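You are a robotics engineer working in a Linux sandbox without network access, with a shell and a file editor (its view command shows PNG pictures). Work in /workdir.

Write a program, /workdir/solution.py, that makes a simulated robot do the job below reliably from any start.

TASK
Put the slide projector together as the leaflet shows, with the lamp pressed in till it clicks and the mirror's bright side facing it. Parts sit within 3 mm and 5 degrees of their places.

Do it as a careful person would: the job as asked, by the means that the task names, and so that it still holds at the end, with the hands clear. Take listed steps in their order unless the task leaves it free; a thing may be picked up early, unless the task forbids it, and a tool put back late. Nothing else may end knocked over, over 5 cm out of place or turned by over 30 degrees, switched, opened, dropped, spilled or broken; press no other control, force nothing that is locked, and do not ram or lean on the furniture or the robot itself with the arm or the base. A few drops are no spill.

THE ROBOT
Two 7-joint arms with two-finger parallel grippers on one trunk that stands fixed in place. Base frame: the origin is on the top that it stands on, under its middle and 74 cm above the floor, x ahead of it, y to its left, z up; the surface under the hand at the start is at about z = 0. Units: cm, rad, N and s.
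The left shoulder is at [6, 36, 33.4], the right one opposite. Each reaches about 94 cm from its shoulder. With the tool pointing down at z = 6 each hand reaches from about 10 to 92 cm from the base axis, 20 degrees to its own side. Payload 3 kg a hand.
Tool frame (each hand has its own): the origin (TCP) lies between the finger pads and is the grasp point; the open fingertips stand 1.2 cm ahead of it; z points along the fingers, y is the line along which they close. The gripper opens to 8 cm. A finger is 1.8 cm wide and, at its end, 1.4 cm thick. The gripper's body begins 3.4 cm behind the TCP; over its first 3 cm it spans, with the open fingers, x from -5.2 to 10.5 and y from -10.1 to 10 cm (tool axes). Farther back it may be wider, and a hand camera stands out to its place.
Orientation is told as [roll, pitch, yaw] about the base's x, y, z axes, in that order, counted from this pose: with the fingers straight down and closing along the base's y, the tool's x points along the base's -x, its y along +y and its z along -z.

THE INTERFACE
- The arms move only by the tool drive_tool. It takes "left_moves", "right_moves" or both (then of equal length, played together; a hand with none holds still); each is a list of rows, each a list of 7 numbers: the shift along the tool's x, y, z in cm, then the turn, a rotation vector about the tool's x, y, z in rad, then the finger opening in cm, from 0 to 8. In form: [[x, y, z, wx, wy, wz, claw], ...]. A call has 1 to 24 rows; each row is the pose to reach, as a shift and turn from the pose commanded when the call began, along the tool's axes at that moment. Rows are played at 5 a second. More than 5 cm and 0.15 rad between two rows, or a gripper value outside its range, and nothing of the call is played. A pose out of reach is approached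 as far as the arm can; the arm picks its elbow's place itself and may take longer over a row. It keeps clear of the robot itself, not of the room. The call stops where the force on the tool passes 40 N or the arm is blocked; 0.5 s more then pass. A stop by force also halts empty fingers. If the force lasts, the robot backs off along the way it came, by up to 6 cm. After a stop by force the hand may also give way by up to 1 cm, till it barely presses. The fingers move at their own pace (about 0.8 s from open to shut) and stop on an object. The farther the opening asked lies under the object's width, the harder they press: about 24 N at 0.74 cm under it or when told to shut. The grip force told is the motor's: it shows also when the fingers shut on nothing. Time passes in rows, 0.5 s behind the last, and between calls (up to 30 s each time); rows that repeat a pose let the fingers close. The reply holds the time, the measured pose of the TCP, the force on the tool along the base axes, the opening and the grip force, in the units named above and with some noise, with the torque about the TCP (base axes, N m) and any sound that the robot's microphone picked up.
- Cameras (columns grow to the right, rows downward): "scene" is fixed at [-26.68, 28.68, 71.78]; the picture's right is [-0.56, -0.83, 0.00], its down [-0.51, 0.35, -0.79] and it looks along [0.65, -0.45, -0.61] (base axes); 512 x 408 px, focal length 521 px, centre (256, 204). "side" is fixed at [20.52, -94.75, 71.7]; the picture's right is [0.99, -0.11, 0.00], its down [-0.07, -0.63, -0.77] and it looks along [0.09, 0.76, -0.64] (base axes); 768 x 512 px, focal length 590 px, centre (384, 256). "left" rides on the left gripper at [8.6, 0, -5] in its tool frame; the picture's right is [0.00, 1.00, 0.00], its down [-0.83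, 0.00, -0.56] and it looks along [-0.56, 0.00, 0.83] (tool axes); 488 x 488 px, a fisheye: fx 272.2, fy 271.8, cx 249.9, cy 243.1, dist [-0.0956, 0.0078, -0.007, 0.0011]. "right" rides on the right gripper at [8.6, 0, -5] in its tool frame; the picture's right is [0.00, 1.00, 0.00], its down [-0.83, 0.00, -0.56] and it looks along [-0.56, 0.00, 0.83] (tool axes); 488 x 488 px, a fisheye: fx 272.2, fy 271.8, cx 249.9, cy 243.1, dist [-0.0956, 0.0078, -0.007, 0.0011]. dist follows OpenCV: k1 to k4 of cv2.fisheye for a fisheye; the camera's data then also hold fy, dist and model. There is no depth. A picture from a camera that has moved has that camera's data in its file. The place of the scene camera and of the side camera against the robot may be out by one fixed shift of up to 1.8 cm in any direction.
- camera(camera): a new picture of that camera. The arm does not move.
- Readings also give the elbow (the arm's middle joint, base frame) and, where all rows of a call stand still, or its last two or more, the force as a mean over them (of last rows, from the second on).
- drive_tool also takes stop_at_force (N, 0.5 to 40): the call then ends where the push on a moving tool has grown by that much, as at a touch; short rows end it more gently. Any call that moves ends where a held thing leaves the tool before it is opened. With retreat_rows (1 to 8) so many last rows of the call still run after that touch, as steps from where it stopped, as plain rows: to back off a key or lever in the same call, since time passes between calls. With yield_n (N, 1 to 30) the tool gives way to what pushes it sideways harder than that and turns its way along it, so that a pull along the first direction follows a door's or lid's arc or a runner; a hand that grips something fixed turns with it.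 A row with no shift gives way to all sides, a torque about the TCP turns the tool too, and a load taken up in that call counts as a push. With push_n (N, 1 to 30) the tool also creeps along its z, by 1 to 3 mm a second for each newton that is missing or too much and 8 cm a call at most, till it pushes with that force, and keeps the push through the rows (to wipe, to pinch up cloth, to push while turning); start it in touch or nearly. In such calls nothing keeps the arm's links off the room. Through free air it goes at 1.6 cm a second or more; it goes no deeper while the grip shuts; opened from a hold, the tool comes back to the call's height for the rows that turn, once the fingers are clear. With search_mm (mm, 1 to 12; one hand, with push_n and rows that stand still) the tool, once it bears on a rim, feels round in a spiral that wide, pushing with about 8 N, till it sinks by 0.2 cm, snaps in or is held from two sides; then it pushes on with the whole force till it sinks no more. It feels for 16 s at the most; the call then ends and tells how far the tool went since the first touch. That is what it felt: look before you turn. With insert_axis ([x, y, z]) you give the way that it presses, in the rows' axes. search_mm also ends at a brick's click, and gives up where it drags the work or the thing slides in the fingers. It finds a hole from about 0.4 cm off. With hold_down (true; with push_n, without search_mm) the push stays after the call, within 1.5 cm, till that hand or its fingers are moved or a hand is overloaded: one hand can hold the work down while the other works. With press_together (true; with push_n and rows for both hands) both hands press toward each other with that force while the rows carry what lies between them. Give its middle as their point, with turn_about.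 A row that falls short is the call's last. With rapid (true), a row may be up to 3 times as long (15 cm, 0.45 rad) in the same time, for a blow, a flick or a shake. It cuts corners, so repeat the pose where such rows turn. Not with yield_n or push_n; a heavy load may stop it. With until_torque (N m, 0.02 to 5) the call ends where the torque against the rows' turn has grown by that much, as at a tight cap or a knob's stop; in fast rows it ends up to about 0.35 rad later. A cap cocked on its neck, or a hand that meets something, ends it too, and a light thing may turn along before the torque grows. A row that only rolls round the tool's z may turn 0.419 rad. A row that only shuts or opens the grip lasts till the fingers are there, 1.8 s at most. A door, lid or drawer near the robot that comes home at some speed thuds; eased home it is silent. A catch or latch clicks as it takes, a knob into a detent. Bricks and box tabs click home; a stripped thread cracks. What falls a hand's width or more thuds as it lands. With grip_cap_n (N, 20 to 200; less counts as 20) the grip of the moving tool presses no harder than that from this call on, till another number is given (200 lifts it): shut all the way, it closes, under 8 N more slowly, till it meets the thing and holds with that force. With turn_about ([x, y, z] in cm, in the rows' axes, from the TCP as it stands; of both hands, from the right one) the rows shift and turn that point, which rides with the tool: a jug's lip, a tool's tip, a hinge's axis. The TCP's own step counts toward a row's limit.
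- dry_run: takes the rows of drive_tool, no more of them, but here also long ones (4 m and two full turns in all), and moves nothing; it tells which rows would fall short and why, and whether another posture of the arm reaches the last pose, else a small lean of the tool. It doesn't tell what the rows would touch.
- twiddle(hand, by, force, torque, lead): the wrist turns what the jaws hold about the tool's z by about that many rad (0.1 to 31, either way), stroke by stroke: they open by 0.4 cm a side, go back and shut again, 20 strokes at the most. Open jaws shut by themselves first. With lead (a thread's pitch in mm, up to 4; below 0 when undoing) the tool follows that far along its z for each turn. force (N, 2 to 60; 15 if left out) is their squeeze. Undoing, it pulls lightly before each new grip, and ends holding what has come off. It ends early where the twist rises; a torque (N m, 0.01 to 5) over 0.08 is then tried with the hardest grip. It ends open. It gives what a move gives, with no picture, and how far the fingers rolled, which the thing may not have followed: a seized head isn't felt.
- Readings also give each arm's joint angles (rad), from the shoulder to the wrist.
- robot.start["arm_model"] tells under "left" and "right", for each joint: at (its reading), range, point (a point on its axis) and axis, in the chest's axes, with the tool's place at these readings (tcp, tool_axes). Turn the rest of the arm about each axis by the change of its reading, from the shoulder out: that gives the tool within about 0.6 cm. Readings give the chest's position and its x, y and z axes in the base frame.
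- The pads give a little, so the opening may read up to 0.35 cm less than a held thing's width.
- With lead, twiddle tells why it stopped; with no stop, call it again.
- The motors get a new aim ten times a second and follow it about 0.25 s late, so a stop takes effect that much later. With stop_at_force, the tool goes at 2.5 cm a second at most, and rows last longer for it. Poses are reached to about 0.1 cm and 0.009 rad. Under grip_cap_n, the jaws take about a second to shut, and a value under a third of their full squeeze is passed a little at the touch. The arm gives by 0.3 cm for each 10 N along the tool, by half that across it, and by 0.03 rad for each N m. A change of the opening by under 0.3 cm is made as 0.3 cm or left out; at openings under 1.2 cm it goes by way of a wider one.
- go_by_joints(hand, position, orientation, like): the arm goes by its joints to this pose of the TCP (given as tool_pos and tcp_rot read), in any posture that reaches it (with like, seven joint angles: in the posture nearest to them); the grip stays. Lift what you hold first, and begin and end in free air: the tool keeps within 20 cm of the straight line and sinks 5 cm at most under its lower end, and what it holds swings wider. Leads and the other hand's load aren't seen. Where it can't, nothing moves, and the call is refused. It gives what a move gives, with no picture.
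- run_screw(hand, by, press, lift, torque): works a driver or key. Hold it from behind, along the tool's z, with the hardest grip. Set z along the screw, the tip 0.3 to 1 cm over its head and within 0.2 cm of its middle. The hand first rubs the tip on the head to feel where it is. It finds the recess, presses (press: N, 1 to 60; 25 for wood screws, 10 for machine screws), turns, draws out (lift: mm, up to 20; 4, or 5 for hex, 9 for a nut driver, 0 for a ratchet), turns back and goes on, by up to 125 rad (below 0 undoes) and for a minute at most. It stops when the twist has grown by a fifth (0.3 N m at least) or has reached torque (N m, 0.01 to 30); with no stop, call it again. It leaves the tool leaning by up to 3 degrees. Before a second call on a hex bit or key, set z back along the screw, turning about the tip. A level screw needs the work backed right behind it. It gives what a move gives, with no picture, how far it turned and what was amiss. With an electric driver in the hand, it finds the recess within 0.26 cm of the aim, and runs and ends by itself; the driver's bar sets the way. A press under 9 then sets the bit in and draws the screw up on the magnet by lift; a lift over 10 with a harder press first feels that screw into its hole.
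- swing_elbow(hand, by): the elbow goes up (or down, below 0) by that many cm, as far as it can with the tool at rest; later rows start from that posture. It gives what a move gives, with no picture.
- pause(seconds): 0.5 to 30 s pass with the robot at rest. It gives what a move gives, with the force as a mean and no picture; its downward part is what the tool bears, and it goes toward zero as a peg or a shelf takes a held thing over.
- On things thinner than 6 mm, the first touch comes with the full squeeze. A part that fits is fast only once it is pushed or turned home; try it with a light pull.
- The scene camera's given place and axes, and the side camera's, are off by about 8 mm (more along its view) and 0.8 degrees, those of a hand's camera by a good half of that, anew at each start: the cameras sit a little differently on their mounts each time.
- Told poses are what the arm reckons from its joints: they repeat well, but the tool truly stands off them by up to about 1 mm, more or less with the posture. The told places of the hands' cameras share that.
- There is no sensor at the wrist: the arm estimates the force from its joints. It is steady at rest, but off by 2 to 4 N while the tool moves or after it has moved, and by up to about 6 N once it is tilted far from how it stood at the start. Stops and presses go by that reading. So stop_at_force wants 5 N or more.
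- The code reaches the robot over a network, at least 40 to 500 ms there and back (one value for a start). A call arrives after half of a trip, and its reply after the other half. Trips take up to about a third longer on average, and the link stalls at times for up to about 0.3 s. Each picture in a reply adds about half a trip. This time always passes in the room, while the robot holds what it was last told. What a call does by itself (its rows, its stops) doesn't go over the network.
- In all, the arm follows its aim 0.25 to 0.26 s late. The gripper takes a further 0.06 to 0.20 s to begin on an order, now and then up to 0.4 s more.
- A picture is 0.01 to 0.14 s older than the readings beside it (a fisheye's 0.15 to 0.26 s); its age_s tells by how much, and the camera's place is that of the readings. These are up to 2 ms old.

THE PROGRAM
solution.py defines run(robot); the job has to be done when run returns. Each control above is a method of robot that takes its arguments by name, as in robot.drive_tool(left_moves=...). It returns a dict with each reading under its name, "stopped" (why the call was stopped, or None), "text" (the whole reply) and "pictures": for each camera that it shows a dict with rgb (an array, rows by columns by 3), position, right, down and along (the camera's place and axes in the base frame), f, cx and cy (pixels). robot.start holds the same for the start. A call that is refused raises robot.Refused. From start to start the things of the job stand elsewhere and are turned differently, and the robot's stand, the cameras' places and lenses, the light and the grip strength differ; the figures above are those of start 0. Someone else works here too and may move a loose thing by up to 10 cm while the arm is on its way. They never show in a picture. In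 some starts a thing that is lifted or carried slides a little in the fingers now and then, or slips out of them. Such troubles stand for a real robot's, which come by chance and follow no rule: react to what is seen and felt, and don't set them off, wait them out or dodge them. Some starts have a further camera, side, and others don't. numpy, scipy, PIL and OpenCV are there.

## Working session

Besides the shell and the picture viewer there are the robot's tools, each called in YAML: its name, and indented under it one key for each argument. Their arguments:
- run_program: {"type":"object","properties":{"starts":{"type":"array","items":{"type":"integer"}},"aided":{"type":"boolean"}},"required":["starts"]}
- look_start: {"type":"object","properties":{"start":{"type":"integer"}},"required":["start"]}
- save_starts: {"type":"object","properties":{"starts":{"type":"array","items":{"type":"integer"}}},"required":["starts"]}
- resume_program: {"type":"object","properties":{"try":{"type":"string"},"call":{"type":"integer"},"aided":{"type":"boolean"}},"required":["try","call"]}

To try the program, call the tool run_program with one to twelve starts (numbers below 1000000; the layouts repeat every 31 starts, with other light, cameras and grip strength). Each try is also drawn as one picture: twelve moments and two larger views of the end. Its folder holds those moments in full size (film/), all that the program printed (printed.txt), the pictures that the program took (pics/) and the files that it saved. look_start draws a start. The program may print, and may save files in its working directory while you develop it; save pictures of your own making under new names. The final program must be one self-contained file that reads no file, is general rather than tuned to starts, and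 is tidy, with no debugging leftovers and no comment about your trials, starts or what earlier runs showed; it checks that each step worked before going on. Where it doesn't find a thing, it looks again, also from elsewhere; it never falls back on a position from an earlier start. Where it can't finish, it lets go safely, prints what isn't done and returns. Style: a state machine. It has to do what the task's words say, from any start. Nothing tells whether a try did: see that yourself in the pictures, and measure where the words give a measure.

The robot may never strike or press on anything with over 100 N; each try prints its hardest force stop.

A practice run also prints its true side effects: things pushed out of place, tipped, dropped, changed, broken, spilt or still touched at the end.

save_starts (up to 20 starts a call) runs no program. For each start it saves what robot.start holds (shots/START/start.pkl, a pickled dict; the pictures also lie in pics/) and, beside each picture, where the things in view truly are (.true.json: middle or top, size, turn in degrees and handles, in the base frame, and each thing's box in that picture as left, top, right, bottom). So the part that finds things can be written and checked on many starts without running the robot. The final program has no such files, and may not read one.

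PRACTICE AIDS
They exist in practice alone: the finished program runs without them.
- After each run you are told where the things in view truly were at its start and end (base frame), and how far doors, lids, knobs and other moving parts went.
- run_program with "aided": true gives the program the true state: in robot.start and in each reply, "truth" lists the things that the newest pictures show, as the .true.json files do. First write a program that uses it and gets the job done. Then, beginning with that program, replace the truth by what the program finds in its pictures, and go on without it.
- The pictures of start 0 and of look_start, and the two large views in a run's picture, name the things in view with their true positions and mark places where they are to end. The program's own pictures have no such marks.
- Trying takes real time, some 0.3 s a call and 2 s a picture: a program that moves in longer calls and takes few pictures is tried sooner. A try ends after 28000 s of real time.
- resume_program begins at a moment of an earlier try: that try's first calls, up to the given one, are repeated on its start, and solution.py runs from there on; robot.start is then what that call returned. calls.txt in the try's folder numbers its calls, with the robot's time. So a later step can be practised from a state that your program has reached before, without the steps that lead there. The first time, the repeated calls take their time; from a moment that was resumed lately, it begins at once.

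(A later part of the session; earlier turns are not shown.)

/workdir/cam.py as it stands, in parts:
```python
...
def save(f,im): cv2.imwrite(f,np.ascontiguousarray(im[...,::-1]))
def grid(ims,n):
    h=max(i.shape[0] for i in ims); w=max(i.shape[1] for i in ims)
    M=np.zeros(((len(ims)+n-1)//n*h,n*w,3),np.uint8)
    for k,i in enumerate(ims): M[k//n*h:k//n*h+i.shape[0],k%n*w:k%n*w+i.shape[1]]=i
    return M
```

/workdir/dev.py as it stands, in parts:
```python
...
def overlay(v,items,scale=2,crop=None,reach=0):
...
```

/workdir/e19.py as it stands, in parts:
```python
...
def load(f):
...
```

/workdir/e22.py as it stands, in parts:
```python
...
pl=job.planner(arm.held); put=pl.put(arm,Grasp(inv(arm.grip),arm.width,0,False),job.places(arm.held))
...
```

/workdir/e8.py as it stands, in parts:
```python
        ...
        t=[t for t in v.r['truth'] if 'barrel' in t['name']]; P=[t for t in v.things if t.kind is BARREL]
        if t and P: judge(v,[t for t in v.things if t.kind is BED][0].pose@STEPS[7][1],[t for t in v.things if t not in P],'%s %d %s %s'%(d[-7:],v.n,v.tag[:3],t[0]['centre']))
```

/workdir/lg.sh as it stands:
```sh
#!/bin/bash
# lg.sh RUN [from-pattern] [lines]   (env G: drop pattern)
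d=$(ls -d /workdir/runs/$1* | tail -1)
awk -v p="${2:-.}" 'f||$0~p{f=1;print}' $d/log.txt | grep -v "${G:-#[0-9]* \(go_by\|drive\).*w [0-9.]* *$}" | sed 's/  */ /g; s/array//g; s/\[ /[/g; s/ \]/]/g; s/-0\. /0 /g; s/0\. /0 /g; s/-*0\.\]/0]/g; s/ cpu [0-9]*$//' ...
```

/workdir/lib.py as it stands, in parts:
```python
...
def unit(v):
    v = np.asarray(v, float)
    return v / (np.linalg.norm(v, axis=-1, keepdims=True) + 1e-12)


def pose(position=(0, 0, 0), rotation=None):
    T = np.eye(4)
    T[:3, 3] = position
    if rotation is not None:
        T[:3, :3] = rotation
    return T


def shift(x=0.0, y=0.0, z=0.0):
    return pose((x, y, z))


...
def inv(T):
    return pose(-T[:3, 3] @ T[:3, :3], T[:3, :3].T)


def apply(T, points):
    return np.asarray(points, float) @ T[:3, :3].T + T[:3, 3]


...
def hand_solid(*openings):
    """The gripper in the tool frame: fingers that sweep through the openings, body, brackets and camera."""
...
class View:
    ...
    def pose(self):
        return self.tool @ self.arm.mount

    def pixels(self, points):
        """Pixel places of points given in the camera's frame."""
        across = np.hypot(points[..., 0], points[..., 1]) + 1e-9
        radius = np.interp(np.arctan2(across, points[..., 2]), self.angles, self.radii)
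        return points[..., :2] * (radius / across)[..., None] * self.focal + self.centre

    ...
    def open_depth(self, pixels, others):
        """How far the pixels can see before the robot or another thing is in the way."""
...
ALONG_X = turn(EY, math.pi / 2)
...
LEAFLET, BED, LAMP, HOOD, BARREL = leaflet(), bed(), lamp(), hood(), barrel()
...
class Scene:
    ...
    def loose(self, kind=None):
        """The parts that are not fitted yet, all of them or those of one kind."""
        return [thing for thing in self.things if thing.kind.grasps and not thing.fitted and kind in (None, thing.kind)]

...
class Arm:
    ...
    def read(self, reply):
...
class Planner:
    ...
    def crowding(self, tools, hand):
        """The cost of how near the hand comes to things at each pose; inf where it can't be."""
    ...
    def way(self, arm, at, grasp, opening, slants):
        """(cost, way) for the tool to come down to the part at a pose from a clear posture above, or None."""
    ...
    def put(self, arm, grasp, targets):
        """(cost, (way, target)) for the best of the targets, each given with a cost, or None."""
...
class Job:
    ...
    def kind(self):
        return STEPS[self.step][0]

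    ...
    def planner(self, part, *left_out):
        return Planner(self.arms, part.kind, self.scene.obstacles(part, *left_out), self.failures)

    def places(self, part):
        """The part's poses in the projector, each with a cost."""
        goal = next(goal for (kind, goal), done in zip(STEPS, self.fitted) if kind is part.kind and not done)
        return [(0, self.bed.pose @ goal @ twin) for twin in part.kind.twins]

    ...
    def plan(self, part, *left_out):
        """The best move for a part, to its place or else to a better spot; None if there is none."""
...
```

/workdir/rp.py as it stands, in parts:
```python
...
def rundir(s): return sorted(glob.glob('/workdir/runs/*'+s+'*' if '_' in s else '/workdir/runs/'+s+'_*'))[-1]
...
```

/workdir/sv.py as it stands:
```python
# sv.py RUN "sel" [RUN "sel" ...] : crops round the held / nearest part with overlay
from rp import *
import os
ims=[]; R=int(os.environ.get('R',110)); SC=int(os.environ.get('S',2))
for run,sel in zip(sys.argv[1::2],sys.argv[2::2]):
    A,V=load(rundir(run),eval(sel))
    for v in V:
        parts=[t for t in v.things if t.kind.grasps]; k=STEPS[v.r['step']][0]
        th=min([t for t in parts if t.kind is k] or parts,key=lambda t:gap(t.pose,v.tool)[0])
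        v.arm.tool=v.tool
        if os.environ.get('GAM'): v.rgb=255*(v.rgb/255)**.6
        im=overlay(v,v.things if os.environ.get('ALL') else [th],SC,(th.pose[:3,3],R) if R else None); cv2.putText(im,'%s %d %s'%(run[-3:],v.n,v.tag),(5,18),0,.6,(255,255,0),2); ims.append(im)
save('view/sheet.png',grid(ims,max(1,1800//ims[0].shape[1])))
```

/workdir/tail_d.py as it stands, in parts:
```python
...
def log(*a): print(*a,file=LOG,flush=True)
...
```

run_program:
  starts: [0,1,2,3,4,5,6,8]
  aided: true

```text
start 0: the program ran to its end; ended at 1759 s after 479 calls; force stops 0; side effects: none; picture: runs/032_start0/film.png
truly, at the start (base frame, cm): lamp mirror middle [34.5, 12.5, 4.3], turned -85.0 degrees; condenser lens middle [35.2, 4.6, 4.3], turned -85.0 degrees; heat filter middle [25.6, 11.7, 4.3], turned -85.0 degrees; condenser lens middle [26.3, 3.7, 4.3], turned -85.0 degrees; slide carrier middle [17.3, 2.9, 4.3], turned -85.0 degrees; lens barrel middle [34.7, -40.3, 2.9], turned 0.0 degrees; lamp hood middle [39.7, -53.9, 5.8], turned -161.0 degrees; projector lamp middle [43.3, 9.4, 1.3], turned -129.0 degrees; projector leaflet middle [55.5, -21.5, 13.3], turned -91.0 degrees; projector hood board middle [28.6, -47.5, 1.7], turned -91.0 degrees; projector glass board middle [25.9, 7.7, 1.1], turned -85.0 degrees; projector bed middle [28.7, -20.0, 2.9], turned -90.0 degrees
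truly, at the end (base frame, cm): lamp mirror middle [28.7, -7.8, 5.9], turned -90.0 degrees; condenser lens middle [28.7, -15.2, 5.9], turned -90.0 degrees; heat filter middle [25.5, 11.7, 4.3], turned -85.0 degrees; condenser lens middle [49.9, 4.3, 0.6], turned -175.0 degrees; slide carrier middle [17.3, 2.9, 4.3], turned -85.0 degrees; lens barrel middle [34.7, -40.3, 2.9], turned 0.0 degrees; lamp hood middle [39.7, -53.9, 5.8], turned -161.0 degrees; projector lamp middle [28.7, -11.4, 5.8], turned 26.0 degrees
truly, parts that move: record player platter turns from 0 (shut) to 360 (open) degrees: -0 at the start, -0 to -0 on the way, -0 at the end
lamp: it has slipped out of the fingers
lamp: fitted
mirror: fitted
condenser: it has slipped out of the fingers
condenser: the lift was stopped
condenser: the lift was stopped
condenser: fitted
condenser: the jaws missed it
condenser: no grasp reaches it
condenser: no grasp reaches it
condenser: no grasp reaches it
condenser: no grasp reaches it
condenser: no grasp reaches it
condenser: no grasp reaches it
condenser: no grasp reaches it
condenser: no grasp reaches it
condenser: no grasp reaches it
condenser: no grasp reaches it
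condenser: no grasp reaches it
condenser: no grasp reaches it
condenser: no grasp reaches it
condenser: no grasp reaches it
condenser: no grasp reaches it
condenser: no grasp reaches it
condenser: no grasp reaches it
condenser: no grasp reaches it
condenser: no grasp reaches it
condenser: no grasp reaches it
condenser: no grasp reaches it
condenser: no grasp reaches it
condenser: no grasp reaches it
condenser: no grasp reaches it
condenser: no grasp reaches it
condenser: no grasp reaches it
condenser: no grasp reaches it
condenser: no grasp reaches it
condenser: no grasp reaches it
condenser: no grasp reaches it
condenser: no grasp reaches it
Not done: condenser, heat filter, hood, slide carrier, lens barrel

start 1: the program ran to its end; ended at 1805 s after 796 calls; force stops 0; side effects: none; picture: runs/032_start1/film.png
truly, at the start (base frame, cm): lamp mirror middle [41.8, 17.5, 4.3], turned -88.0 degrees; condenser lens middle [42.0, 9.5, 4.3], turned -88.0 degrees; heat filter middle [32.8, 17.2, 4.3], turned -88.0 degrees; condenser lens middle [33.0, 9.2, 4.3], turned -88.0 degrees; slide carrier middle [24.1, 8.9, 4.3], turned -88.0 degrees; lens barrel middle [26.9, -36.5, 2.9], turned 102.0 degrees; lamp hood middle [42.0, -50.5, 5.8], turned 169.0 degrees; projector lamp middle [17.5, 7.2, 2.0], turned -176.0 degrees; projector leaflet middle [60.4, -14.3, 13.3], turned -92.0 degrees; projector glass board middle [32.9, 13.2, 1.1], turned -88.0 degrees; projector bed middle [33.7, -15.0, 2.9], turned -90.0 degrees; projector hood board middle [31.2, -44.2, 1.7], turned -92.0 degrees
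truly, at the end (base frame, cm): lamp mirror middle [33.7, -2.8, 5.9], turned -90.0 degrees; condenser lens middle [33.7, -17.2, 5.9], turned -90.0 degrees; heat filter middle [33.7, -13.7, 5.9], turned -90.0 degrees; condenser lens middle [33.7, -10.2, 5.9], turned -90.0 degrees; slide carrier middle [33.7, -21.2, 5.9], turned -90.0 degrees; lens barrel middle [24.6, -27.1, 3.4], turned -83.0 degrees; lamp hood middle [33.7, -10.1, 7.5], turned -90.0 degrees; projector lamp middle [33.7, -6.4, 5.8], turned 53.0 degrees
lamp: the jaws missed it
lamp: it has slipped out of the fingers
lamp: fitted
mirror: it has slipped out of the fingers
mirror: fitted
condenser: it lies otherwise than planned for
condenser: no grasp reaches it
condenser: no grasp reaches it
condenser: no grasp reaches it
condenser: no grasp reaches it
condenser: no grasp reaches it
condenser: no grasp reaches it
condenser: no grasp reaches it
condenser: no grasp reaches it
condenser: no grasp reaches it
condenser: no grasp reaches it
condenser: it has slipped out of the fingers
condenser: fitted
condenser: it has slipped out of the fingers
condenser: fitted
heat filter: fitted
hood: it has slipped out of the fingers
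hood: fitted
slide carrier: it has slipped out of the fingers
slide carrier: fitted
lens barrel: it has slipped out of the fingers
lens barrel: there is no place to look from
lens barrel: there is no place to look from
lens barrel: there is no place to look from
lens barrel: it is nowhere to be seen
Not done: lens barrel

start 2: the program ran to its end; ended at 678 s after 346 calls; force stops 0; side effects: none; picture: runs/032_start2/film.png
truly, at the start (base frame, cm): lamp mirror middle [40.0, 7.2, 4.3], turned -88.0 degrees; condenser lens middle [40.3, -0.8, 4.3], turned -88.0 degrees; heat filter middle [31.0, 6.8, 4.3], turned -88.0 degrees; condenser lens middle [31.3, -1.1, 4.3], turned -88.0 degrees; slide carrier middle [22.3, -1.5, 4.3], turned -88.0 degrees; lens barrel middle [19.2, -32.3, 2.1], turned 46.0 degrees; lamp hood middle [41.4, -65.9, 5.8], turned -60.0 degrees; projector lamp middle [17.0, 23.6, 1.3], turned -72.0 degrees; projector leaflet middle [60.0, -26.9, 13.3], turned -90.0 degrees; projector glass board middle [31.2, 2.8, 1.1], turned -88.0 degrees; projector bed middle [33.7, -25.0, 2.9], turned -90.0 degrees
truly, at the end (base frame, cm): lamp mirror middle [33.5, -12.7, 5.9], turned -90.0 degrees; condenser lens middle [32.3, -25.3, 4.8], turned 0.0 degrees; heat filter middle [31.0, 6.9, 4.3], turned -88.0 degrees; condenser lens middle [33.5, -20.1, 5.9], turned -89.0 degrees; slide carrier middle [22.3, -1.5, 4.3], turned -88.0 degrees; lens barrel middle [19.2, -32.3, 2.1], turned 46.0 degrees; lamp hood middle [41.4, -65.9, 5.8], turned -60.0 degrees; projector lamp middle [33.5, -16.3, 5.8], turned -120.0 degrees
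lamp: it has slipped out of the fingers
lamp: fitted
mirror: it lies otherwise than planned for
mirror: it has slipped out of the fingers
mirror: fitted
condenser: it has slipped out of the fingers
condenser: fitted
condenser: it has slipped out of the fingers
condenser: it is nowhere to be seen
Not done: condenser, heat filter, hood, slide carrier, lens barrel

start 3: the program ran to its end; ended at 1220 s after 489 calls; force stops 0; side effects: none; picture: runs/032_start3/film.png
truly, at the start (base frame, cm): lamp mirror middle [42.7, 6.5, 4.3], turned -90.0 degrees; condenser lens middle [42.7, -1.5, 4.3], turned -90.0 degrees; heat filter middle [33.7, 6.5, 4.3], turned -90.0 degrees; condenser lens middle [33.7, -1.5, 4.3], turned -90.0 degrees; slide carrier middle [24.7, -1.5, 4.3], turned -90.0 degrees; lens barrel middle [20.4, -35.9, 2.1], turned -121.0 degrees; lamp hood middle [49.3, -53.9, 5.8], turned 168.0 degrees; projector lamp middle [30.1, 13.4, 1.3], turned 101.0 degrees; projector leaflet middle [61.6, -23.2, 13.3], turned -90.0 degrees; projector glass board middle [33.7, 2.5, 1.1], turned -90.0 degrees; projector bed middle [33.7, -25.0, 2.9], turned -90.0 degrees; projector hood board middle [33.4, -53.8, 1.7], turned -93.0 degrees
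truly, at the end (base frame, cm): lamp mirror middle [33.6, -12.8, 5.9], turned -90.0 degrees; condenser lens middle [33.7, -20.2, 5.9], turned -90.0 degrees; heat filter middle [33.7, -23.7, 5.9], turned 90.0 degrees; condenser lens middle [33.7, -27.2, 5.9], turned -90.0 degrees; slide carrier middle [33.7, -31.2, 5.9], turned -90.0 degrees; lens barrel middle [33.7, -36.9, 5.4], turned -90.0 degrees; lamp hood middle [33.7, -20.1, 7.5], turned -90.0 degrees; projector lamp middle [33.7, -16.4, 5.8], turned 36.0 degrees
truly, parts that move: record player platter turns from 0 (shut) to 360 (open) degrees: -0 at the start, -0 to -0 on the way, -0 at the end; record player stylus lift slides from 0 (shut) to 6 (open) mm: 0 at the start, 0 to 0 on the way, 0 at the end
lamp: it has slipped out of the fingers
lamp: fitted
mirror: fitted
condenser: fitted
condenser: fitted
heat filter: it has slipped out of the fingers
heat filter: no grasp reaches it
heat filter: no grasp reaches it
heat filter: no grasp reaches it
heat filter: no grasp reaches it
heat filter: no grasp reaches it
heat filter: no grasp reaches it
heat filter: no grasp reaches it
heat filter: no grasp reaches it
heat filter: no grasp reaches it
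heat filter: no grasp reaches it
heat filter: no grasp reaches it
heat filter: no grasp reaches it
heat filter: fitted
hood: fitted
slide carrier: fitted
lens barrel: it has slipped out of the fingers
lens barrel: fitted
The projector is assembled.

start 4: the program ran to its end; ended at 1363 s after 671 calls; force stops 1, the hardest at 62 N; side effects: none; picture: runs/032_start4/film.png
truly, at the start (base frame, cm): lamp mirror middle [42.7, 16.5, 4.3], turned -90.0 degrees; condenser lens middle [42.7, 8.5, 4.3], turned -90.0 degrees; heat filter middle [33.7, 16.5, 4.3], turned -90.0 degrees; condenser lens middle [33.7, 8.5, 4.3], turned -90.0 degrees; slide carrier middle [24.7, 8.5, 4.3], turned -90.0 degrees; lens barrel middle [17.2, -50.8, 2.7], turned -177.0 degrees; lamp hood middle [38.5, -40.4, 5.9], turned 171.0 degrees; projector lamp middle [52.1, 7.9, 1.3], turned -69.0 degrees; projector leaflet middle [60.2, -15.0, 13.3], turned -90.0 degrees; projector bed middle [33.7, -15.0, 2.9], turned -90.0 degrees; projector hood board middle [32.6, -44.7, 1.7], turned -86.0 degrees; record player platter middle [98.5, 36.0, 12.7], turned to -0.0 degrees (shut 0.0, open 360.0)
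truly, at the end (base frame, cm): lamp mirror middle [33.7, -2.8, 5.9], turned -90.0 degrees; condenser lens middle [33.7, -10.2, 5.9], turned -90.0 degrees; heat filter middle [33.7, -13.7, 5.9], turned 90.0 degrees; condenser lens middle [33.7, -17.2, 5.9], turned -90.0 degrees; slide carrier middle [33.7, -21.2, 5.9], turned 90.0 degrees; lens barrel middle [33.8, -26.9, 5.4], turned -90.0 degrees; lamp hood middle [33.7, -10.1, 7.5], turned -90.0 degrees; projector lamp middle [33.7, -6.4, 5.8], turned 65.0 degrees
truly, parts that move: record player platter turns from 0 (shut) to 360 (open) degrees: -0 at the start, -0 to -0 on the way, -0 at the end
lamp: it has slipped out of the fingers
lamp: it hung badly and was laid down
lamp: fitted
mirror: fitted
condenser: fitted
condenser: it has slipped out of the fingers
condenser: fitted
heat filter: it has slipped out of the fingers
heat filter: fitted
hood: it has slipped out of the fingers
hood: fitted
slide carrier: it has slipped out of the fingers
slide carrier: it hung badly and was laid down
slide carrier: the lift was stopped
slide carrier: it has slipped out of the fingers
slide carrier: it has slipped out of the fingers
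slide carrier: it has slipped out of the fingers
slide carrier: the left arm does not get through
slide carrier: the left arm does not get through
slide carrier: fitted
lens barrel: it has slipped out of the fingers
lens barrel: it has slipped out of the fingers
lens barrel: fitted
The projector is assembled.

start 5: the program ran to its end; ended at 1098 s after 532 calls; force stops 0; side effects: pj lens0 was dropped, not set down; pj hood was dropped, not set down; picture: runs/032_start5/film.png
truly, at the start (base frame, cm): lamp mirror middle [41.9, 6.5, 4.3], turned -88.0 degrees; condenser lens middle [42.1, -1.5, 4.3], turned -88.0 degrees; heat filter middle [32.9, 6.2, 4.3], turned -88.0 degrees; condenser lens middle [33.1, -1.8, 4.3], turned -88.0 degrees; slide carrier middle [24.2, -2.0, 4.3], turned -88.0 degrees; lens barrel middle [20.5, -58.4, 2.9], turned 119.0 degrees; lamp hood middle [46.5, -57.2, 5.8], turned -168.0 degrees; projector lamp middle [25.6, 12.0, 1.6], turned 128.0 degrees; projector bed middle [33.7, -25.0, 2.9], turned -90.0 degrees; projector hood board middle [31.2, -54.0, 1.7], turned -91.0 degrees; projector leaflet middle [61.2, -25.0, 13.3], turned -90.0 degrees; projector glass board middle [33.0, 2.2, 1.1], turned -88.0 degrees
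truly, at the end (base frame, cm): lamp mirror middle [33.8, -12.8, 5.9], turned -90.0 degrees; condenser lens middle [33.7, -27.2, 5.9], turned 90.0 degrees; heat filter middle [33.7, -23.7, 5.9], turned -90.0 degrees; condenser lens middle [33.8, -20.2, 5.9], turned -90.0 degrees; slide carrier middle [24.2, -2.0, 4.3], turned -88.0 degrees; lens barrel middle [20.5, -58.4, 3.0], turned 119.0 degrees; lamp hood middle [48.6, -43.1, 3.9], turned -81.0 degrees; projector lamp middle [33.7, -16.4, 5.8], turned 13.0 degrees
truly, parts that move: record player platter turns from 0 (shut) to 360 (open) degrees: -0 at the start, -0 to -0 on the way, -0 at the end
lamp: it has slipped out of the fingers
lamp: fitted
mirror: it lies otherwise than planned for
mirror: it has slipped out of the fingers
mirror: fitted
condenser: it has slipped out of the fingers
condenser: fitted
condenser: it has slipped out of the fingers
condenser: fitted
heat filter: it has slipped out of the fingers
heat filter: fitted
hood: it has slipped out of the fingers
hood: no grasp reaches it
hood: no grasp reaches it
hood: no grasp reaches it
hood: no grasp reaches it
hood: no grasp reaches it
hood: no grasp reaches it
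hood: no grasp reaches it
hood: no grasp reaches it
hood: no grasp reaches it
hood: no grasp reaches it
hood: no grasp reaches it
hood: no grasp reaches it
hood: no grasp reaches it
hood: no grasp reaches it
hood: no grasp reaches it
hood: no grasp reaches it
hood: no grasp reaches it
hood: no grasp reaches it
hood: no grasp reaches it
hood: no grasp reaches it
hood: no grasp reaches it
hood: no grasp reaches it
hood: no grasp reaches it
hood: no grasp reaches it
hood: no grasp reaches it
hood: no grasp reaches it
hood: no grasp reaches it
hood: no grasp reaches it
hood: no grasp reaches it
hood: no grasp reaches it
hood: no grasp reaches it
Not done: hood, slide carrier, lens barrel

start 6: the program ran to its end; ended at 783 s after 434 calls; force stops 0; side effects: pj hood on the floor; picture: runs/032_start6/film.png
truly, at the start (base frame, cm): lamp mirror middle [42.7, 16.5, 4.3], turned -90.0 degrees; condenser lens middle [42.7, 8.5, 4.3], turned -90.0 degrees; heat filter middle [33.7, 16.5, 4.3], turned -90.0 degrees; condenser lens middle [33.7, 8.5, 4.3], turned -90.0 degrees; slide carrier middle [24.7, 8.5, 4.3], turned -90.0 degrees; lens barrel middle [33.0, -53.7, 2.9], turned -156.0 degrees; lamp hood middle [15.2, -16.6, 5.1], turned 71.0 degrees; projector lamp middle [13.0, 9.6, 1.3], turned -48.0 degrees; projector leaflet middle [60.2, -15.0, 13.3], turned -90.0 degrees; projector bed middle [33.7, -15.0, 2.9], turned -90.0 degrees; projector glass board middle [33.7, 12.5, 1.1], turned -90.0 degrees
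truly, at the end (base frame, cm): lamp mirror middle [33.7, -2.8, 5.9], turned -90.0 degrees; condenser lens middle [33.7, -10.2, 5.9], turned -90.0 degrees; heat filter middle [33.7, -13.7, 5.9], turned 90.0 degrees; condenser lens middle [33.7, -17.2, 5.9], turned -90.0 degrees; slide carrier middle [24.7, 8.5, 4.3], turned -90.0 degrees; lens barrel middle [33.0, -53.7, 2.9], turned -156.0 degrees; lamp hood middle [-10.8, -4.1, -70.5], turned 124.0 degrees; projector lamp middle [33.7, -6.4, 5.8], turned 99.0 degrees
lamp: it has slipped out of the fingers
lamp: it is no longer where it was
lamp: fitted
mirror: it has slipped out of the fingers
mirror: it lies otherwise than planned for
mirror: fitted
condenser: fitted
condenser: it has slipped out of the fingers
condenser: fitted
heat filter: it has slipped out of the fingers
heat filter: fitted
hood: it is no longer where it was
hood: it has slipped out of the fingers
hood: it is nowhere to be seen
Not done: hood, slide carrier, lens barrel

start 8: the program ran to its end; ended at 2620 s after 1450 calls; force stops 0; side effects: none; picture: runs/032_start8/film.png
truly, at the start (base frame, cm): lamp mirror middle [42.0, 16.8, 4.3], turned -88.0 degrees; condenser lens middle [42.2, 8.8, 4.3], turned -88.0 degrees; heat filter middle [33.0, 16.5, 4.3], turned -88.0 degrees; condenser lens middle [33.3, 8.5, 4.3], turned -88.0 degrees; slide carrier middle [24.3, 8.3, 4.3], turned -88.0 degrees; lens barrel middle [16.1, -20.7, 2.1], turned -172.0 degrees; lamp hood middle [39.6, -49.6, 5.9], turned -54.0 degrees; projector lamp middle [42.7, 26.4, 1.3], turned 171.0 degrees; projector leaflet middle [61.0, -15.7, 13.3], turned -90.0 degrees; projector bed middle [33.7, -15.0, 2.9], turned -90.0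 degrees; projector hood board middle [33.5, -47.0, 1.7], turned -88.0 degrees; projector glass board middle [33.1, 12.5, 1.1], turned -88.0 degrees
truly, at the end (base frame, cm): lamp mirror middle [33.7, -2.8, 5.9], turned -90.0 degrees; condenser lens middle [33.7, -17.2, 5.9], turned -90.0 degrees; heat filter middle [33.7, -13.7, 5.9], turned -90.0 degrees; condenser lens middle [33.6, -10.2, 5.9], turned -90.0 degrees; slide carrier middle [33.7, -21.2, 5.9], turned -90.0 degrees; lens barrel middle [60.1, 16.9, 3.4], turned 25.0 degrees; lamp hood middle [33.7, -10.1, 7.5], turned -90.0 degrees; projector lamp middle [33.7, -6.4, 5.8], turned -26.0 degrees
truly, parts that move: record player platter turns from 0 (shut) to 360 (open) degrees: -0 at the start, -0 to -0 on the way, -0 at the end
lamp: it has slipped out of the fingers
lamp: fitted
mirror: fitted
condenser: it has slipped out of the fingers
condenser: fitted
condenser: it has slipped out of the fingers
condenser: fitted
heat filter: fitted
hood: it has slipped out of the fingers
hood: fitted
slide carrier: fitted
lens barrel: it has slipped out of the fingers
lens barrel: there is no place to look from
lens barrel: there is no place to look from
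lens barrel: there is no place to look from
lens barrel: there is no place to look from
lens barrel: there is no place to look from
lens barrel: there is no place to look from
lens barrel: there is no place to look from
lens barrel: it lies otherwise than planned for
lens barrel: it is no longer where it was
lens barrel: it is no longer where it was
lens barrel: it is no longer where it was
lens barrel: it is no longer where it was
lens barrel: it is no longer where it was
lens barrel: it is no longer where it was
lens barrel: it is no longer where it was
lens barrel: it is no longer where it was
lens barrel: it is no longer where it was
lens barrel: it is no longer where it was
lens barrel: it is no longer where it was
lens barrel: it is no longer where it was
lens barrel: it is no longer where it was
lens barrel: it is no longer where it was
lens barrel: it is no longer where it was
lens barrel: it is no longer where it was
lens barrel: it is no longer where it was
lens barrel: it is no longer where it was
lens barrel: it is no longer where it was
Not done: lens barrel
```

```bash
cd /workdir && cat > dr.py <<'EOF'
# dr.py RUN : drops, true landing, what followed
import glob,re,sys,pickle,numpy as np
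NAMES={'lamp':'projector lamp','mirror':'lamp mirror','condenser':'condenser lens','heat filter':'heat filter','hood':'lamp hood','slide carrier':'slide carrier','lens barrel':'lens barrel'}
for d in sorted(glob.glob('runs/%s*'%sys.argv[1])):
    L=open(d+'/log.txt').read().split('\n')
    for i,l in enumerate(L):
        m=re.match(r'DROP (.*?) \[(.*)\]',l)
        if not m: continue
        views=[];tr=[];found=None
        for l2 in L[i+1:]:
            if l2.startswith(('advance','DROP')): break
            if l2.strip().startswith('view'): views.append(int(l2.split()[1]))
            if l2.startswith('TROUBLE'): tr.append(' '.join(l2.split()[1:5]))
            if l2.startswith('approach') and found is None: found=len(views)
        t=[]
        for v in views[1:4] or views:
            r=pickle.load(open(glob.glob(d+'/v%03d*'%v)[0],'rb')); t=[x for x in r['truth'] or [] if x['name']==NAMES[m[1]] and not (abs(x['centre'][2]-5.9)<.1 or abs(x['centre'][2]-4.3)<.05) ]
            if t: break
        print(d[9:],m[1],'z%.0f'%float(m[2].split()[2]),'v%d'%views[0],[(x['centre'],x['yaw'],x.get('tilt')) for x in t],'found',found,'views',len(views),dict((k,tr.count(k)) for k in tr[1:]))
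EOF
python dr.py 032
```

```text
start0 lamp z8 v11 [([49.5, 24.7, 1.3], -115.0, 90)] found 3 views 7 {}
start0 condenser z17 v24 [([26.5, -1.4, 2.3], 90.0, 104)] found 2 views 16 {'the lift was stopped': 2}
start1 lamp z28 v18 [([48.5, -35.0, 1.3], -12.0, 90)] found 2 views 9 {}
start1 mirror z12 v28 [] found 3 views 7 {}
start1 condenser z11 v49 [] found 3 views 7 {}
start1 condenser z12 v57 [] found 7 views 11 {}
start1 hood z17 v74 [([33.7, -10.1, 7.5], -90.0, 0)] found 3 views 6 {}
start1 slide carrier z12 v81 [] found 3 views 7 {}
start1 lens barrel z16 v90 [([24.6, -27.1, 3.4], -83.0, 90)] found None views 55 {'there is no place': 3, 'it is nowhere to': 1}
start2 lamp z8 v11 [([16.7, 23.4, 1.3], -72.0, 90)] found 3 views 10 {}
start2 mirror z10 v23 [] found 3 views 7 {}
start2 condenser z11 v31 [] found 3 views 8 {}
start2 condenser z16 v41 [([32.3, -25.3, 4.8], 0.0, 62)] found None views 19 {'it is nowhere to': 1}
start3 lamp z10 v11 [([30.1, 13.3, 1.3], 90.0, 90)] found 3 views 10 {}
start3 heat filter z17 v35 [([35.2, -8.5, 2.1], -90.0, 57)] found 14 views 21 {'no grasp reaches it': 12}
start3 lens barrel z10 v65 [([21.9, -36.5, 2.2], -121.0, 1)] found 3 views 11 {}
start4 lamp z8 v14 [([52.0, 10.0, 1.3], 103.0, 90)] found 3 views 11 {'it hung badly and': 1}
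start4 condenser z8 v34 [] found 3 views 8 {}
start4 heat filter z12 v43 [] found 3 views 7 {}
start4 hood z17 v52 [([33.7, -10.0, 7.5], -90.0, 0)] found 10 views 13 {}
start4 slide carrier z17 v67 [([27.1, 1.3, 2.3], -35.0, 73)] found 2 views 22 {'it hung badly and': 1, 'the lift was stopped': 1, 'it has slipped out': 4, 'the left arm does': 2}
start4 lens barrel z9 v90 [([16.8, -50.8, 2.7], -176.0, 9)] found 3 views 12 {'it has slipped out': 2}
start5 lamp z15 v12 [([24.8, 24.2, 1.3], -135.0, 90)] found 3 views 9 {}
start5 mirror z14 v23 [] found 3 views 7 {}
start5 condenser z16 v32 [([47.6, -11.6, 0.6], -2.0, 90)] found 2 views 6 {}
start5 condenser z25 v40 [([48.9, -2.6, 1.3], -178.0, 101)] found 2 views 13 {}
start5 heat filter z15 v54 [] found 3 views 7 {}
start5 hood z24 v63 [([48.6, -43.1, 3.9], -81.0, 100)] found None views 33 {'no grasp reaches it': 31}
start6 lamp z16 v15 [] found 3 views 14 {'it is no longer': 1}
start6 mirror z16 v31 [] found 3 views 7 {'it lies otherwise than': 1}
start6 condenser z15 v43 [] found 3 views 7 {}
start6 heat filter z10 v51 [] found 3 views 7 {}
start6 hood z15 v60 [([-10.8, -4.1, -70.5], 124.0, 90)] found None views 13 {'it is nowhere to': 1}
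start8 lamp z8 v11 [([42.7, 32.2, 1.3], 178.0, 90)] found 3 views 7 {}
start8 condenser z9 v23 [] found 3 views 7 {}
start8 condenser z9 v31 [] found 7 views 11 {}
start8 hood z17 v48 [([42.6, -33.1, 5.6], -98.0, 4)] found 2 views 6 {}
start8 lens barrel z22 v60 [([60.1, 16.9, 3.4], 25.0, 90)] found 88 views 278 {'there is no place': 7, 'it lies otherwise than': 1, 'it is no longer': 19}
```

```bash
cd /workdir && G=zzzz ./lg.sh 032_start8 "DROP lens" 2000 | grep -v "^ #" | grep -v -E "^ view|^recover|^choose" | cut -c1-150 | awk 'NR<22 || (NR>128 && NR<165)'; echo ------; G=zzzz ./lg.sh 032_start1 "DROP lens" 2000 | grep -v "^ #" | grep -v -E "^recover|^choose" | cut -c1-150 | head -40
```

```text
DROP lens barrel [55.64 16.68 22.45]
TROUBLE it has slipped out of the fingers
seek lens barrel
 search lens barrel 0.20 (([70.8 , 34.48, 5.71]), ([-0.09, -0.02, -1.])) 2s
 search lens barrel 0.14 (([64.54, 4.3 , 5.15]), ([0.04, -0.09, 1.])) 2s
 search lens barrel 0.24 (([52.73, -7.79, 3.11]), ([-0.18, -0.02, 0.98])) 2s
 search lens barrel 0.23 (([6.25, 0.2 , 6.25]), ([0.13, 0.08, 0.99])) 1s
 search lens barrel 0.25 (([36.49, -26.27, 4.39]), ([0.99, -0.13, -0.02])) 2s
 search lens barrel 0.28 (([4.55, -4.4 , 6.14]), ([0.17, -0.05, 0.98])) 2s
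 search lens barrel 0.27 (([52.72, -32.13, 4.05]), ([0.24, -0.1 , -0.97])) 2s
 search lens barrel 0.38 (([6.57, -29.83, 3.95]), ([0.06, 0.32, -0.94])) 2s
 follow lens barrel False 0.25 0.14 [6.57 -29.83 3.95] tilt 0.34 moved 0.00 0.00
 search lens barrel 0.14 (([68.65, 27.61, 6.05]), ([0.1 , -0.02, -0.99])) 1s
 search lens barrel 0.35 (([4.58, 52.87, 3.27]), ([0.83, 0.56, -0.04])) 1s
TROUBLE there is no place to look from
seek lens barrel
 search lens barrel 0.22 (([53.96, -8.14, 5.76]), ([0.15, -0.02, 0.99])) 1s
 search lens barrel 0.14 (([40.43, -6.61, 3.39]), ([-0.06, 0.05, 1.])) 3s
 search lens barrel 0.20 (([42.04, -14.08, 5.74]), ([0.33, 0.02, 0.94])) 2s
 search lens barrel 0.24 (([6.17, 0.25, 5.87]), ([0.17, 0.06, 0.98])) 1s
 search lens barrel 0.27 (([52.6 , -30.74, 3.99]), ([-0.23, 0.01, 0.97])) 2s
approach lens barrel
 follow lens barrel False 0.31 0.31 [60.03 16.91 3.39] tilt 0.00 moved 0.00 0.00
 search lens barrel 0.20 (([59.83, 16.72, 3.06]), ([-0.04, -0.01, 1.])) 1s
TROUBLE it is no longer where it was
seek lens barrel
 search lens barrel 0.18 (([66.56, 0.73, 2.54]), ([0.99, -0.07, 0.1])) 2s
 search lens barrel 0.18 (([67.08, 1.91, 2.01]), ([0.69, 0.72, -0.05])) 3s
 search lens barrel 0.31 (([54.03, -10.37, 5.11]), ([-0.93, -0.36, 0.01])) 2s
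 follow lens barrel False 0.24 0.24 [54.03 -10.37 5.11] tilt 0.01 moved 0.00 0.00
 search lens barrel 0.26 (([30.01, -4.49, 3.9]), ([-0.08, -0.09, 0.99])) 2s
 search lens barrel 0.28 (([53.13, -34.29, 5.49]), ([-0.05, 0.23, -0.97])) 2s
 search lens barrel 0.32 (([12.11, -35.08, 4.1]), ([-0.26, -0.04, -0.96])) 3s
 follow lens barrel False 0.27 0.20 [12.11 -35.08 4.1] tilt 0.27 moved 0.00 0.00
 search lens barrel 0.00 False 2s
 search lens barrel 0.27 (([3.55, -42.76, 5.18]), ([-0.01, 0.04, 1.])) 2s
 search lens barrel 0.47 (([60.07, 16.9 , 3.5]), ([-0.01, 0.01, 1.])) 2s
 follow lens barrel True 0.38 0.37 [59.99 16.89 3.39] tilt 0.00 moved 0.13 0.01
 move lens barrel left relay w 4.3 [0 0 2.6] [0.71 0 -0.71] take [59.99 16.89 5.99] [-0.68 -0.18 -0.71] 6.1 put [60.6 25.01 2.15] [-0.71 0 -0.71] 5.3
approach lens barrel
 follow lens barrel False 0.31 0.31 [59.99 16.89 3.39] tilt 0.00 moved 0.00 0.00
 search lens barrel 0.20 (([61.83, 17.97, 1.47]), ([-0.86, -0.49, 0.14])) 1s
TROUBLE it is no longer where it was
seek lens barrel
 search lens barrel 0.17 (([66.4 , 5.7 , 5.36]), ([-0.06, -0.09, 0.99])) 2s
 search lens barrel 0.16 (([68.57, -0.09, 4.47]), ([-0.09, 0.13, -0.99])) 3s
 search lens barrel 0.24 (([31.89, -0.93, 3.58]), ([-0.06, 0.15, 0.99])) 3s
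 search lens barrel 0.22 (([4.59, 3.48, 6.14]), ([0.07, 0.01, 1.])) 2s
 search lens barrel 0.29 (([52.64, -31.1 , 3.67]), ([-0.23, 0.1 , 0.97])) 3s
 follow lens barrel False 0.23 0.17 [52.64 -31.1 3.67] tilt 0.25 moved 0.00 0.00
 search lens barrel 0.28 (([12.28, -34.15, 3.72]), ([0.22, 0.04, 0.97])) 3s
 follow lens barrel False 0.20 0.16 [12.28 -34.15 3.72] tilt 0.23 moved 0.00 0.00
 search lens barrel 0.34 (([54.02, -32.5 , 4.13]), ([-0.98, -0.01, -0.17])) 1s
 follow lens barrel False 0.31 0.20 [54.02 -32.5 4.13] tilt 0.18 moved 0.00 0.00
 search lens barrel 0.25 (([7.52, -43.58, 3.87]), ([-0.13, 0.07, 0.99])) 2s
 search lens barrel 0.44 (([60.08, 16.9 , 3.52]), ([-0.01, 0.01, 1.])) 2s
 follow lens barrel True 0.38 0.36 [60 16.89 3.39] tilt 0.00 moved 0.15 0.01
------
DROP lens barrel [26.96 -36.37 15.99]
TROUBLE it has slipped out of the fingers
seek lens barrel
 view 90
 search lens barrel 0.27 (([50.55, -32.02, 4.61]), ([-0.68, -0.65, -0.34])) 1s
 view 91
 search lens barrel 0.00 False 2s
 view 92
 search lens barrel 0.29 (([52.65, 3.84, 4.48]), ([0.08, 1. , 0])) 1s
 view 93
 follow lens barrel False 0.25 0.24 [52.65 3.84 4.48] tilt 0.00 moved 0.00 0.00
 view 94
 search lens barrel 0.24 (([6.38, 0.29, 6.5]), ([0.13, 0.12, 0.98])) 2s
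 view 95
 search lens barrel 0.47 (([23.39, -27.79, 3.95]), ([-0.35, -0.2 , 0.92])) 2s
 view 96
 follow lens barrel False 0.24 0.20 [23.39 -27.79 3.95] tilt 0.41 moved 0.00 0.00
 view 97
 search lens barrel 0.23 (([26.64, -27.25, 1.76]), ([0.9 , -0.42, -0.11])) 3s
 view 98
 search lens barrel 0.24 (([29.65, -22.91, 4.01]), ([0.05, 0.04, -1.])) 2s
 view 99
 search lens barrel 0.30 (([24.57, -26.98, 3.36]), ([0 , -0.01, -1.])) 2s
 view 100
 follow lens barrel False 0.31 0.31 [24.57 -26.98 3.36] tilt 0.01 moved 0.00 0.00
 view 101
 search lens barrel 0.24 (([58.33, 5.9 , 4.62]), ([0.72, 0.68, -0.16])) 1s
 view 102
 search lens barrel 0.33 (([5.34, 52.25, 3.33]), ([0.83, 0.56, 0.01])) 1s
TROUBLE there is no place to look from
seek lens barrel
 view 103
 search lens barrel 0.31 (([24.64, -27.06, 3.57]), ([-0.01, 0.01, -1.])) 2s
 view 104
 follow lens barrel False 0.32 0.31 [24.64 -27.06 3.57] tilt 0.01 moved 0.00 0.00
 view 105
 search lens barrel 0.32 (([24.59, -26.98, 3.42]), ([-0., 0., -1.])) 2s
 view 106
 follow lens barrel False 0.33 0.32 [24.59 -26.98 3.42] tilt 0.00 moved 0.00 0.00
 view 107
```

```bash
cd /workdir && grep -n -B3 "follow lens barrel False 0.31 0.31" runs/032_start8/log.txt | grep view | head -2; cat rp.py; R=90 S=2 python sv.py 032_start1 "[90,99,100,104]" 032_start2 "[41,42]" 032_start5 "[63,64]" 032_start3 "[35,36,37]" && cp view/sheet.png view/d1.png
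```

```text
1145-   view 162
1222-   view 175
from dev import *
import glob,sys,os
BYNAME={k.name:k for k in KINDS.values()}
def rundir(s): return sorted(glob.glob('/workdir/runs/*'+s+'*' if '_' in s else '/workdir/runs/'+s+'_*'))[-1]
def load(d,sel=None,mount='last'):
    fr=FR(num(d)); A={k:Arm(fr,k) for k in('left','right')}; A['left'].other,A['right'].other=A['right'],A['left']; V=[]
    fs=sorted(glob.glob(d+'/v*.pkl')); R=[pickle.load(open(f,'rb')) for f in fs]
    for n,(f,r) in enumerate(zip(fs,R)):
        if sel is not None and n not in sel: continue
        a=A[r['side']]; a.tool,a.joints,a.width=r['tool'],r['q'],r['width']; a.other.joints=r['oq']; a.other.tool=a.other.chain.tool(r['oq'])
        v=View(a,r['pic']); v.tag=f.split('_')[-1][:-4]; v.side=r['side']; v.n=n; v.r=r
        v.things=[Thing(BYNAME[k],P,ft) for k,P,ft in r['things']]; V.append(v)
    if mount=='last':
        for r in R: A[r['side']].mount=r['mount']
        if os.path.exists(d+'/cal.pkl'):
            c=pickle.load(open(d+'/cal.pkl','rb'))
            for s in A: A[s].mount=c[s]
            for v in V:
                B=[t.pose for t in v.things if t.kind is BED]
                for t in v.things:
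                    if t.kind is BED or t.fitted: t.pose=c['bed']@inv(B[0])@t.pose
    return A,V
def show(V,scale=1,n=4,crop=None,things=True,f='view/sheet.png'):
    ims=[]
    for v in V:
        im=overlay(v,v.things if things is True else things or [],scale,crop); cv2.putText(im,'%d %s'%(v.n,v.tag),(5,18),0,.6,(255,255,0),2); ims.append(im)
    save(f,grid(ims,n))
if __name__=='__main__':
    d=rundir(sys.argv[1]); A,V=load(d,eval(sys.argv[2])); sc=float(sys.argv[3]) if len(sys.argv)>3 else 1
    show(V,sc,int(4/sc),things=len(sys.argv)<5)
```

```bash
cd /workdir && cat > raw.py <<'EOF'
# raw.py RUN name "sel" ... : raw crops round the true place of a part
from rp import *
ims=[]; R=int(os.environ.get('R',75)); SC=int(os.environ.get('S',2))
a=sys.argv[1:]
for run,where,sel in zip(a[0::3],a[1::3],a[2::3]):
    A,V=load(rundir(run),eval(sel))
    for v in V:
        im=overlay(v,[t for t in v.things if t.kind.grasps and not t.fitted] if os.environ.get('O') else [],SC,(np.array(eval(where),float),R)); cv2.putText(im,'%s %d %s'%(run[-3:],v.n,v.tag),(5,18),0,.6,(255,255,0),2); ims.append(im)
save('view/sheet.png',grid(ims,max(1,1800//ims[0].shape[1])))
EOF
O=1 python raw.py 032_start1 "24.6,-27.1,3.4" "[90,99,100,104]" 032_start8 "60,16.9,3.4" "[60,162]" 032_start2 "32.3,-25.3,4.8" "[41,42]" 032_start5 "48.6,-43.1,3.9" "[63,65]" 032_start3 "35.2,-8.5,2.1" "[36,37]"
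```

```text
(no output)
```

View /workdir/view/sheet.png

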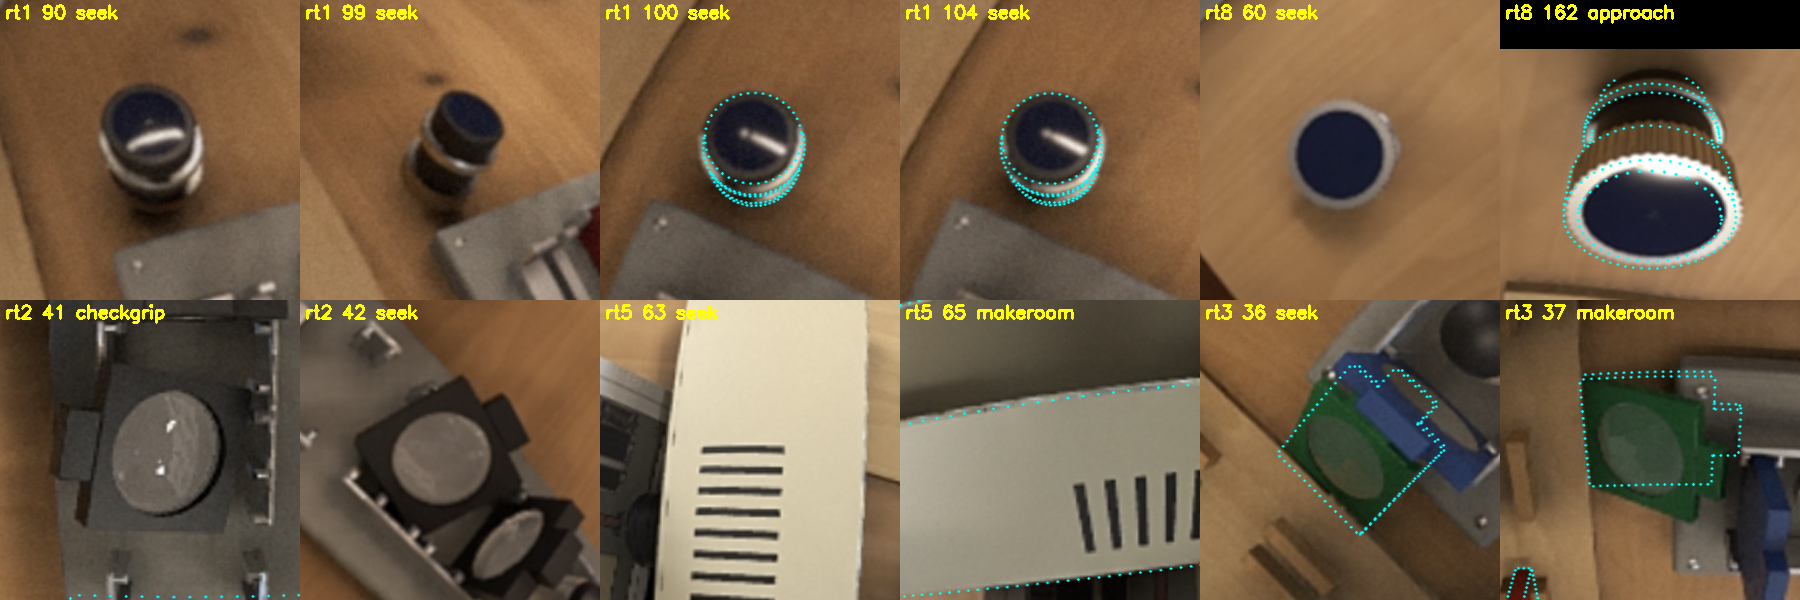

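```bash
cd /workdir && cat > e23.py <<'EOF'
from rp import *
np.set_printoptions(precision=2,suppress=True,linewidth=200)
def tint(v,T,z,r):
    P=apply(inv(v.pose)@T,[(a*r,b*r,z) for a in np.linspace(-.7,.7,7) for b in np.linspace(-.7,.7,7)])
    if unit(apply(inv(T),v.pose[:3,3])-(0,0,z))[2]*np.sign(z)<0.3: return
    px=v.pixels(P); ok=v.open_depth(px,[])>np.linalg.norm(P,axis=1)
    if ok.mean()<.8: return
    x,y=(px[ok]+.5).astype(int).T; return np.r_[np.median(v.tint[y,x],0),np.median(v.chance[y,x],0)[[5,8]]]
out=[]
for d in sorted(glob.glob('runs/03[12]*')):
    fs=sorted(glob.glob(d+'/v*.pkl')); sel=[n for n,f in enumerate(fs) if ('approach' in f or 'checkgrip' in f or 'inspect' in f) and pickle.load(open(f,'rb'))['step']==7][:5]
    if not sel: continue
    A,V=load(d,sel)
    for v in V:
        for t in v.things:
            if t.kind is BARREL:
                for z,r in((3.4,1.6),(-3.3,1.3)):
                    c=tint(v,t.pose,z,r)
                    if c is not None: out.append(np.r_[z,c])
out=np.array(out)
for z in(3.4,-3.3): o=out[out[:,0]==z]; print(z,len(o)); print(np.percentile(o[:,1:],[5,25,50,75,95],axis=0))
A,V=load(rundir('032_start1'),[90,99,100])
for v in V: print(tint(v,shift(24.57,-26.98,3.38)@ALONG_X@ALONG_X,-3.3,1.3))
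A,V=load(rundir('032_start8'),[60,162])
for v in V: print(tint(v,shift(60.0,16.9,3.38),3.4,1.6))
EOF
OMP_NUM_THREADS=1 python e23.py
```

```text
3.4 8
[[-0.11 -0.79 -1.7   0.02  0.02]
 [-0.03 -0.69 -1.5   0.09  0.06]
 [ 0.06 -0.41 -1.39  0.34  0.08]
 [ 0.13 -0.32 -1.05  0.6   0.67]
 [ 0.2  -0.32 -0.5   0.81  0.88]]
-3.3 2
[[ 0.05 -0.43 -1.14  0.81  0.02]
 [ 0.06 -0.41 -1.06  0.84  0.02]
 [ 0.07 -0.38 -0.95  0.86  0.03]
 [ 0.09 -0.36 -0.85  0.89  0.03]
 [ 0.1  -0.34 -0.76  0.92  0.03]]
[ 0.03 -0.64 -0.96  0.03  0.82]
[ 0.08 -0.79 -1.17  0.02  0.97]
[ 0.07 -0.7  -1.14  0.04  0.92]
[ 0.07 -0.92 -1.17  0.    0.99]
[ 0.11 -0.83 -0.99  0.01  0.99]
```

```bash
cd /workdir && G=zzzz ./lg.sh 032_start0 "jaws missed" 22 | cut -c1-150; grep -B22 "jaws missed" runs/032_start0/log.txt | cut -c1-150 | grep -v "^   #"; cat > e24.py <<'EOF'
from e19 import *
job,arm=load(sorted(glob.glob(sys.argv[1]))[-1])
part=job.scene.loose(job.kind)[0]; pl=job.planner(part); places=job.places(part); print(part.pose, [(t.kind.name,t.pose[:3,3]) for t in job.scene.things if not t.kind.grasps])
for g in pl.grasps:
    T=part.pose@g.pose; c=pl.crowding(T[None],hand_solid(g.width,min(8,g.width+0.9)))
    if np.isfinite(c[0]):
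        print(g.pose[:3,3],g.pose[:3,2],T[:3,2],T[:3,0],'%.2f'%c[0],[bool(pl.way(a,part.pose,g,min(8,g.width+.9),(0,.5,1))) for a in job.arms],[bool(pl.put(a,g,places)) for a in job.arms])
t=time.time(); print(job.plan(part) is not None,time.time()-t)
EOF
OMP_NUM_THREADS=1 python e24.py 'runs/032_start0/v*makeroom*'; OMP_NUM_THREADS=1 python e24.py 'runs/032_start5/v*makeroom*'
```

```text
TROUBLE the jaws missed it
recover condenser
choose condenser
seek condenser
 #286 go_by r t555 [50.63 12.66 17.29] F [0 0 2.] w 7.41 
 #287 go_by r t556 [52.77 9.16 19.94] F [1. -1. 1.] w 7.41 
 #288 go_by r t558 [56.05 2.56 25.71] F [0 0 0] w 7.41 
 #289 go_by r t560 [52.57 -52.2 50.95] F [0 -1. 0] w 7.41 
 #290 go_by r t564 [37.31 -64.96 48.16] F [0 -1. 0] w 7.41 
 #291 go_by l t566 [57.71 15.23 19.71] F [0 2. 1.] w 6.55 
 #292 drive l t567 [57.7 15.25 19.69] F [0 2. 1.] w 6.55 
 view 41
 search condenser 0.26 (([66.74, 29.28, 3.11]), ([-1. , -0.03, 0.01])) 2s
 #294 go_by l t570 [57.76 15.25 25.72] F [-1. 0 1.] w 6.55 
 #295 go_by l t572 [48.87 5.37 25.67] F [0 1. 1.] w 6.55 
 #296 go_by l t573 [48.92 5.42 19.66] F [0 0 0] w 6.55 
 #297 drive l t574 [48.89 5.4 19.67] F [0 0 0] w 6.55 
 view 42
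 search condenser 0.53 (([49.37, 4.28, 0.46]), ([-0.03, 0 , -1.])) 4s
 #299 go_by l t581 [48.9 5.38 25.7] F [-1. 0 2.] w 6.55 
 #300 go_by l t583 [45.65 20.74 55.72] F [0 0 1.] w 6.55 
 #301 go_by l t584 [45.67 20.75 49.67] F [-1. 0 2.] w 6.55 
      follow_bed 2 [ 28.66 -20.01  -0.01] -1.572 same
      sits condenser True 0.46 0.46 [-0.06 -0.04 -0.01  0.    0.   -0.  ] 
advance condenser cpu 182
choose condenser cpu 182
   move condenser right relay w 5.6  [-0.98  0.    2.5 ] [ 0.96  0.   -0.27] take [53.86 12.35  1.57] [-0.27 -0.02 -0.96] 7.4 put [51.31 12.69  5.5 ] 
approach condenser cpu 233
   view 40
      follow condenser True 0.40 0.36 [51.3  12.13  0.42] tilt 0.02 moved 0.19 0.02
grasp condenser cpu 234
TROUBLE the jaws missed it
[[ 0.   -0.09  1.   49.36]
 [-0.    1.    0.09  4.35]
 [-1.   -0.    0.    0.6 ]
 [ 0.    0.    0.    1.  ]] [('leaflet', array([ 45.95, -21.33,  -0.  ])), ('bed', array([ 28.66, -20.01,  -0.01])), ('glass board', array([25.88,  7.68,  0.04])), ('hood board', array([ 28.51, -47.51,  -0.03]))]
False 72.62317776679993
[[  0.15  -0.18   0.97  47.49]
 [ -0.99  -0.03   0.15 -43.11]
 [  0.    -0.98  -0.18   4.16]
 [  0.     0.     0.     1.  ]] [('leaflet', array([ 51.7 , -25.05,   0.06])), ('bed', array([ 33.62, -25.03,   0.02])), ('glass board', array([32.96,  2.11, -0.01])), ('hood board', array([ 31.16, -54.08,  -0.  ]))]
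False 4.259235382080078
```

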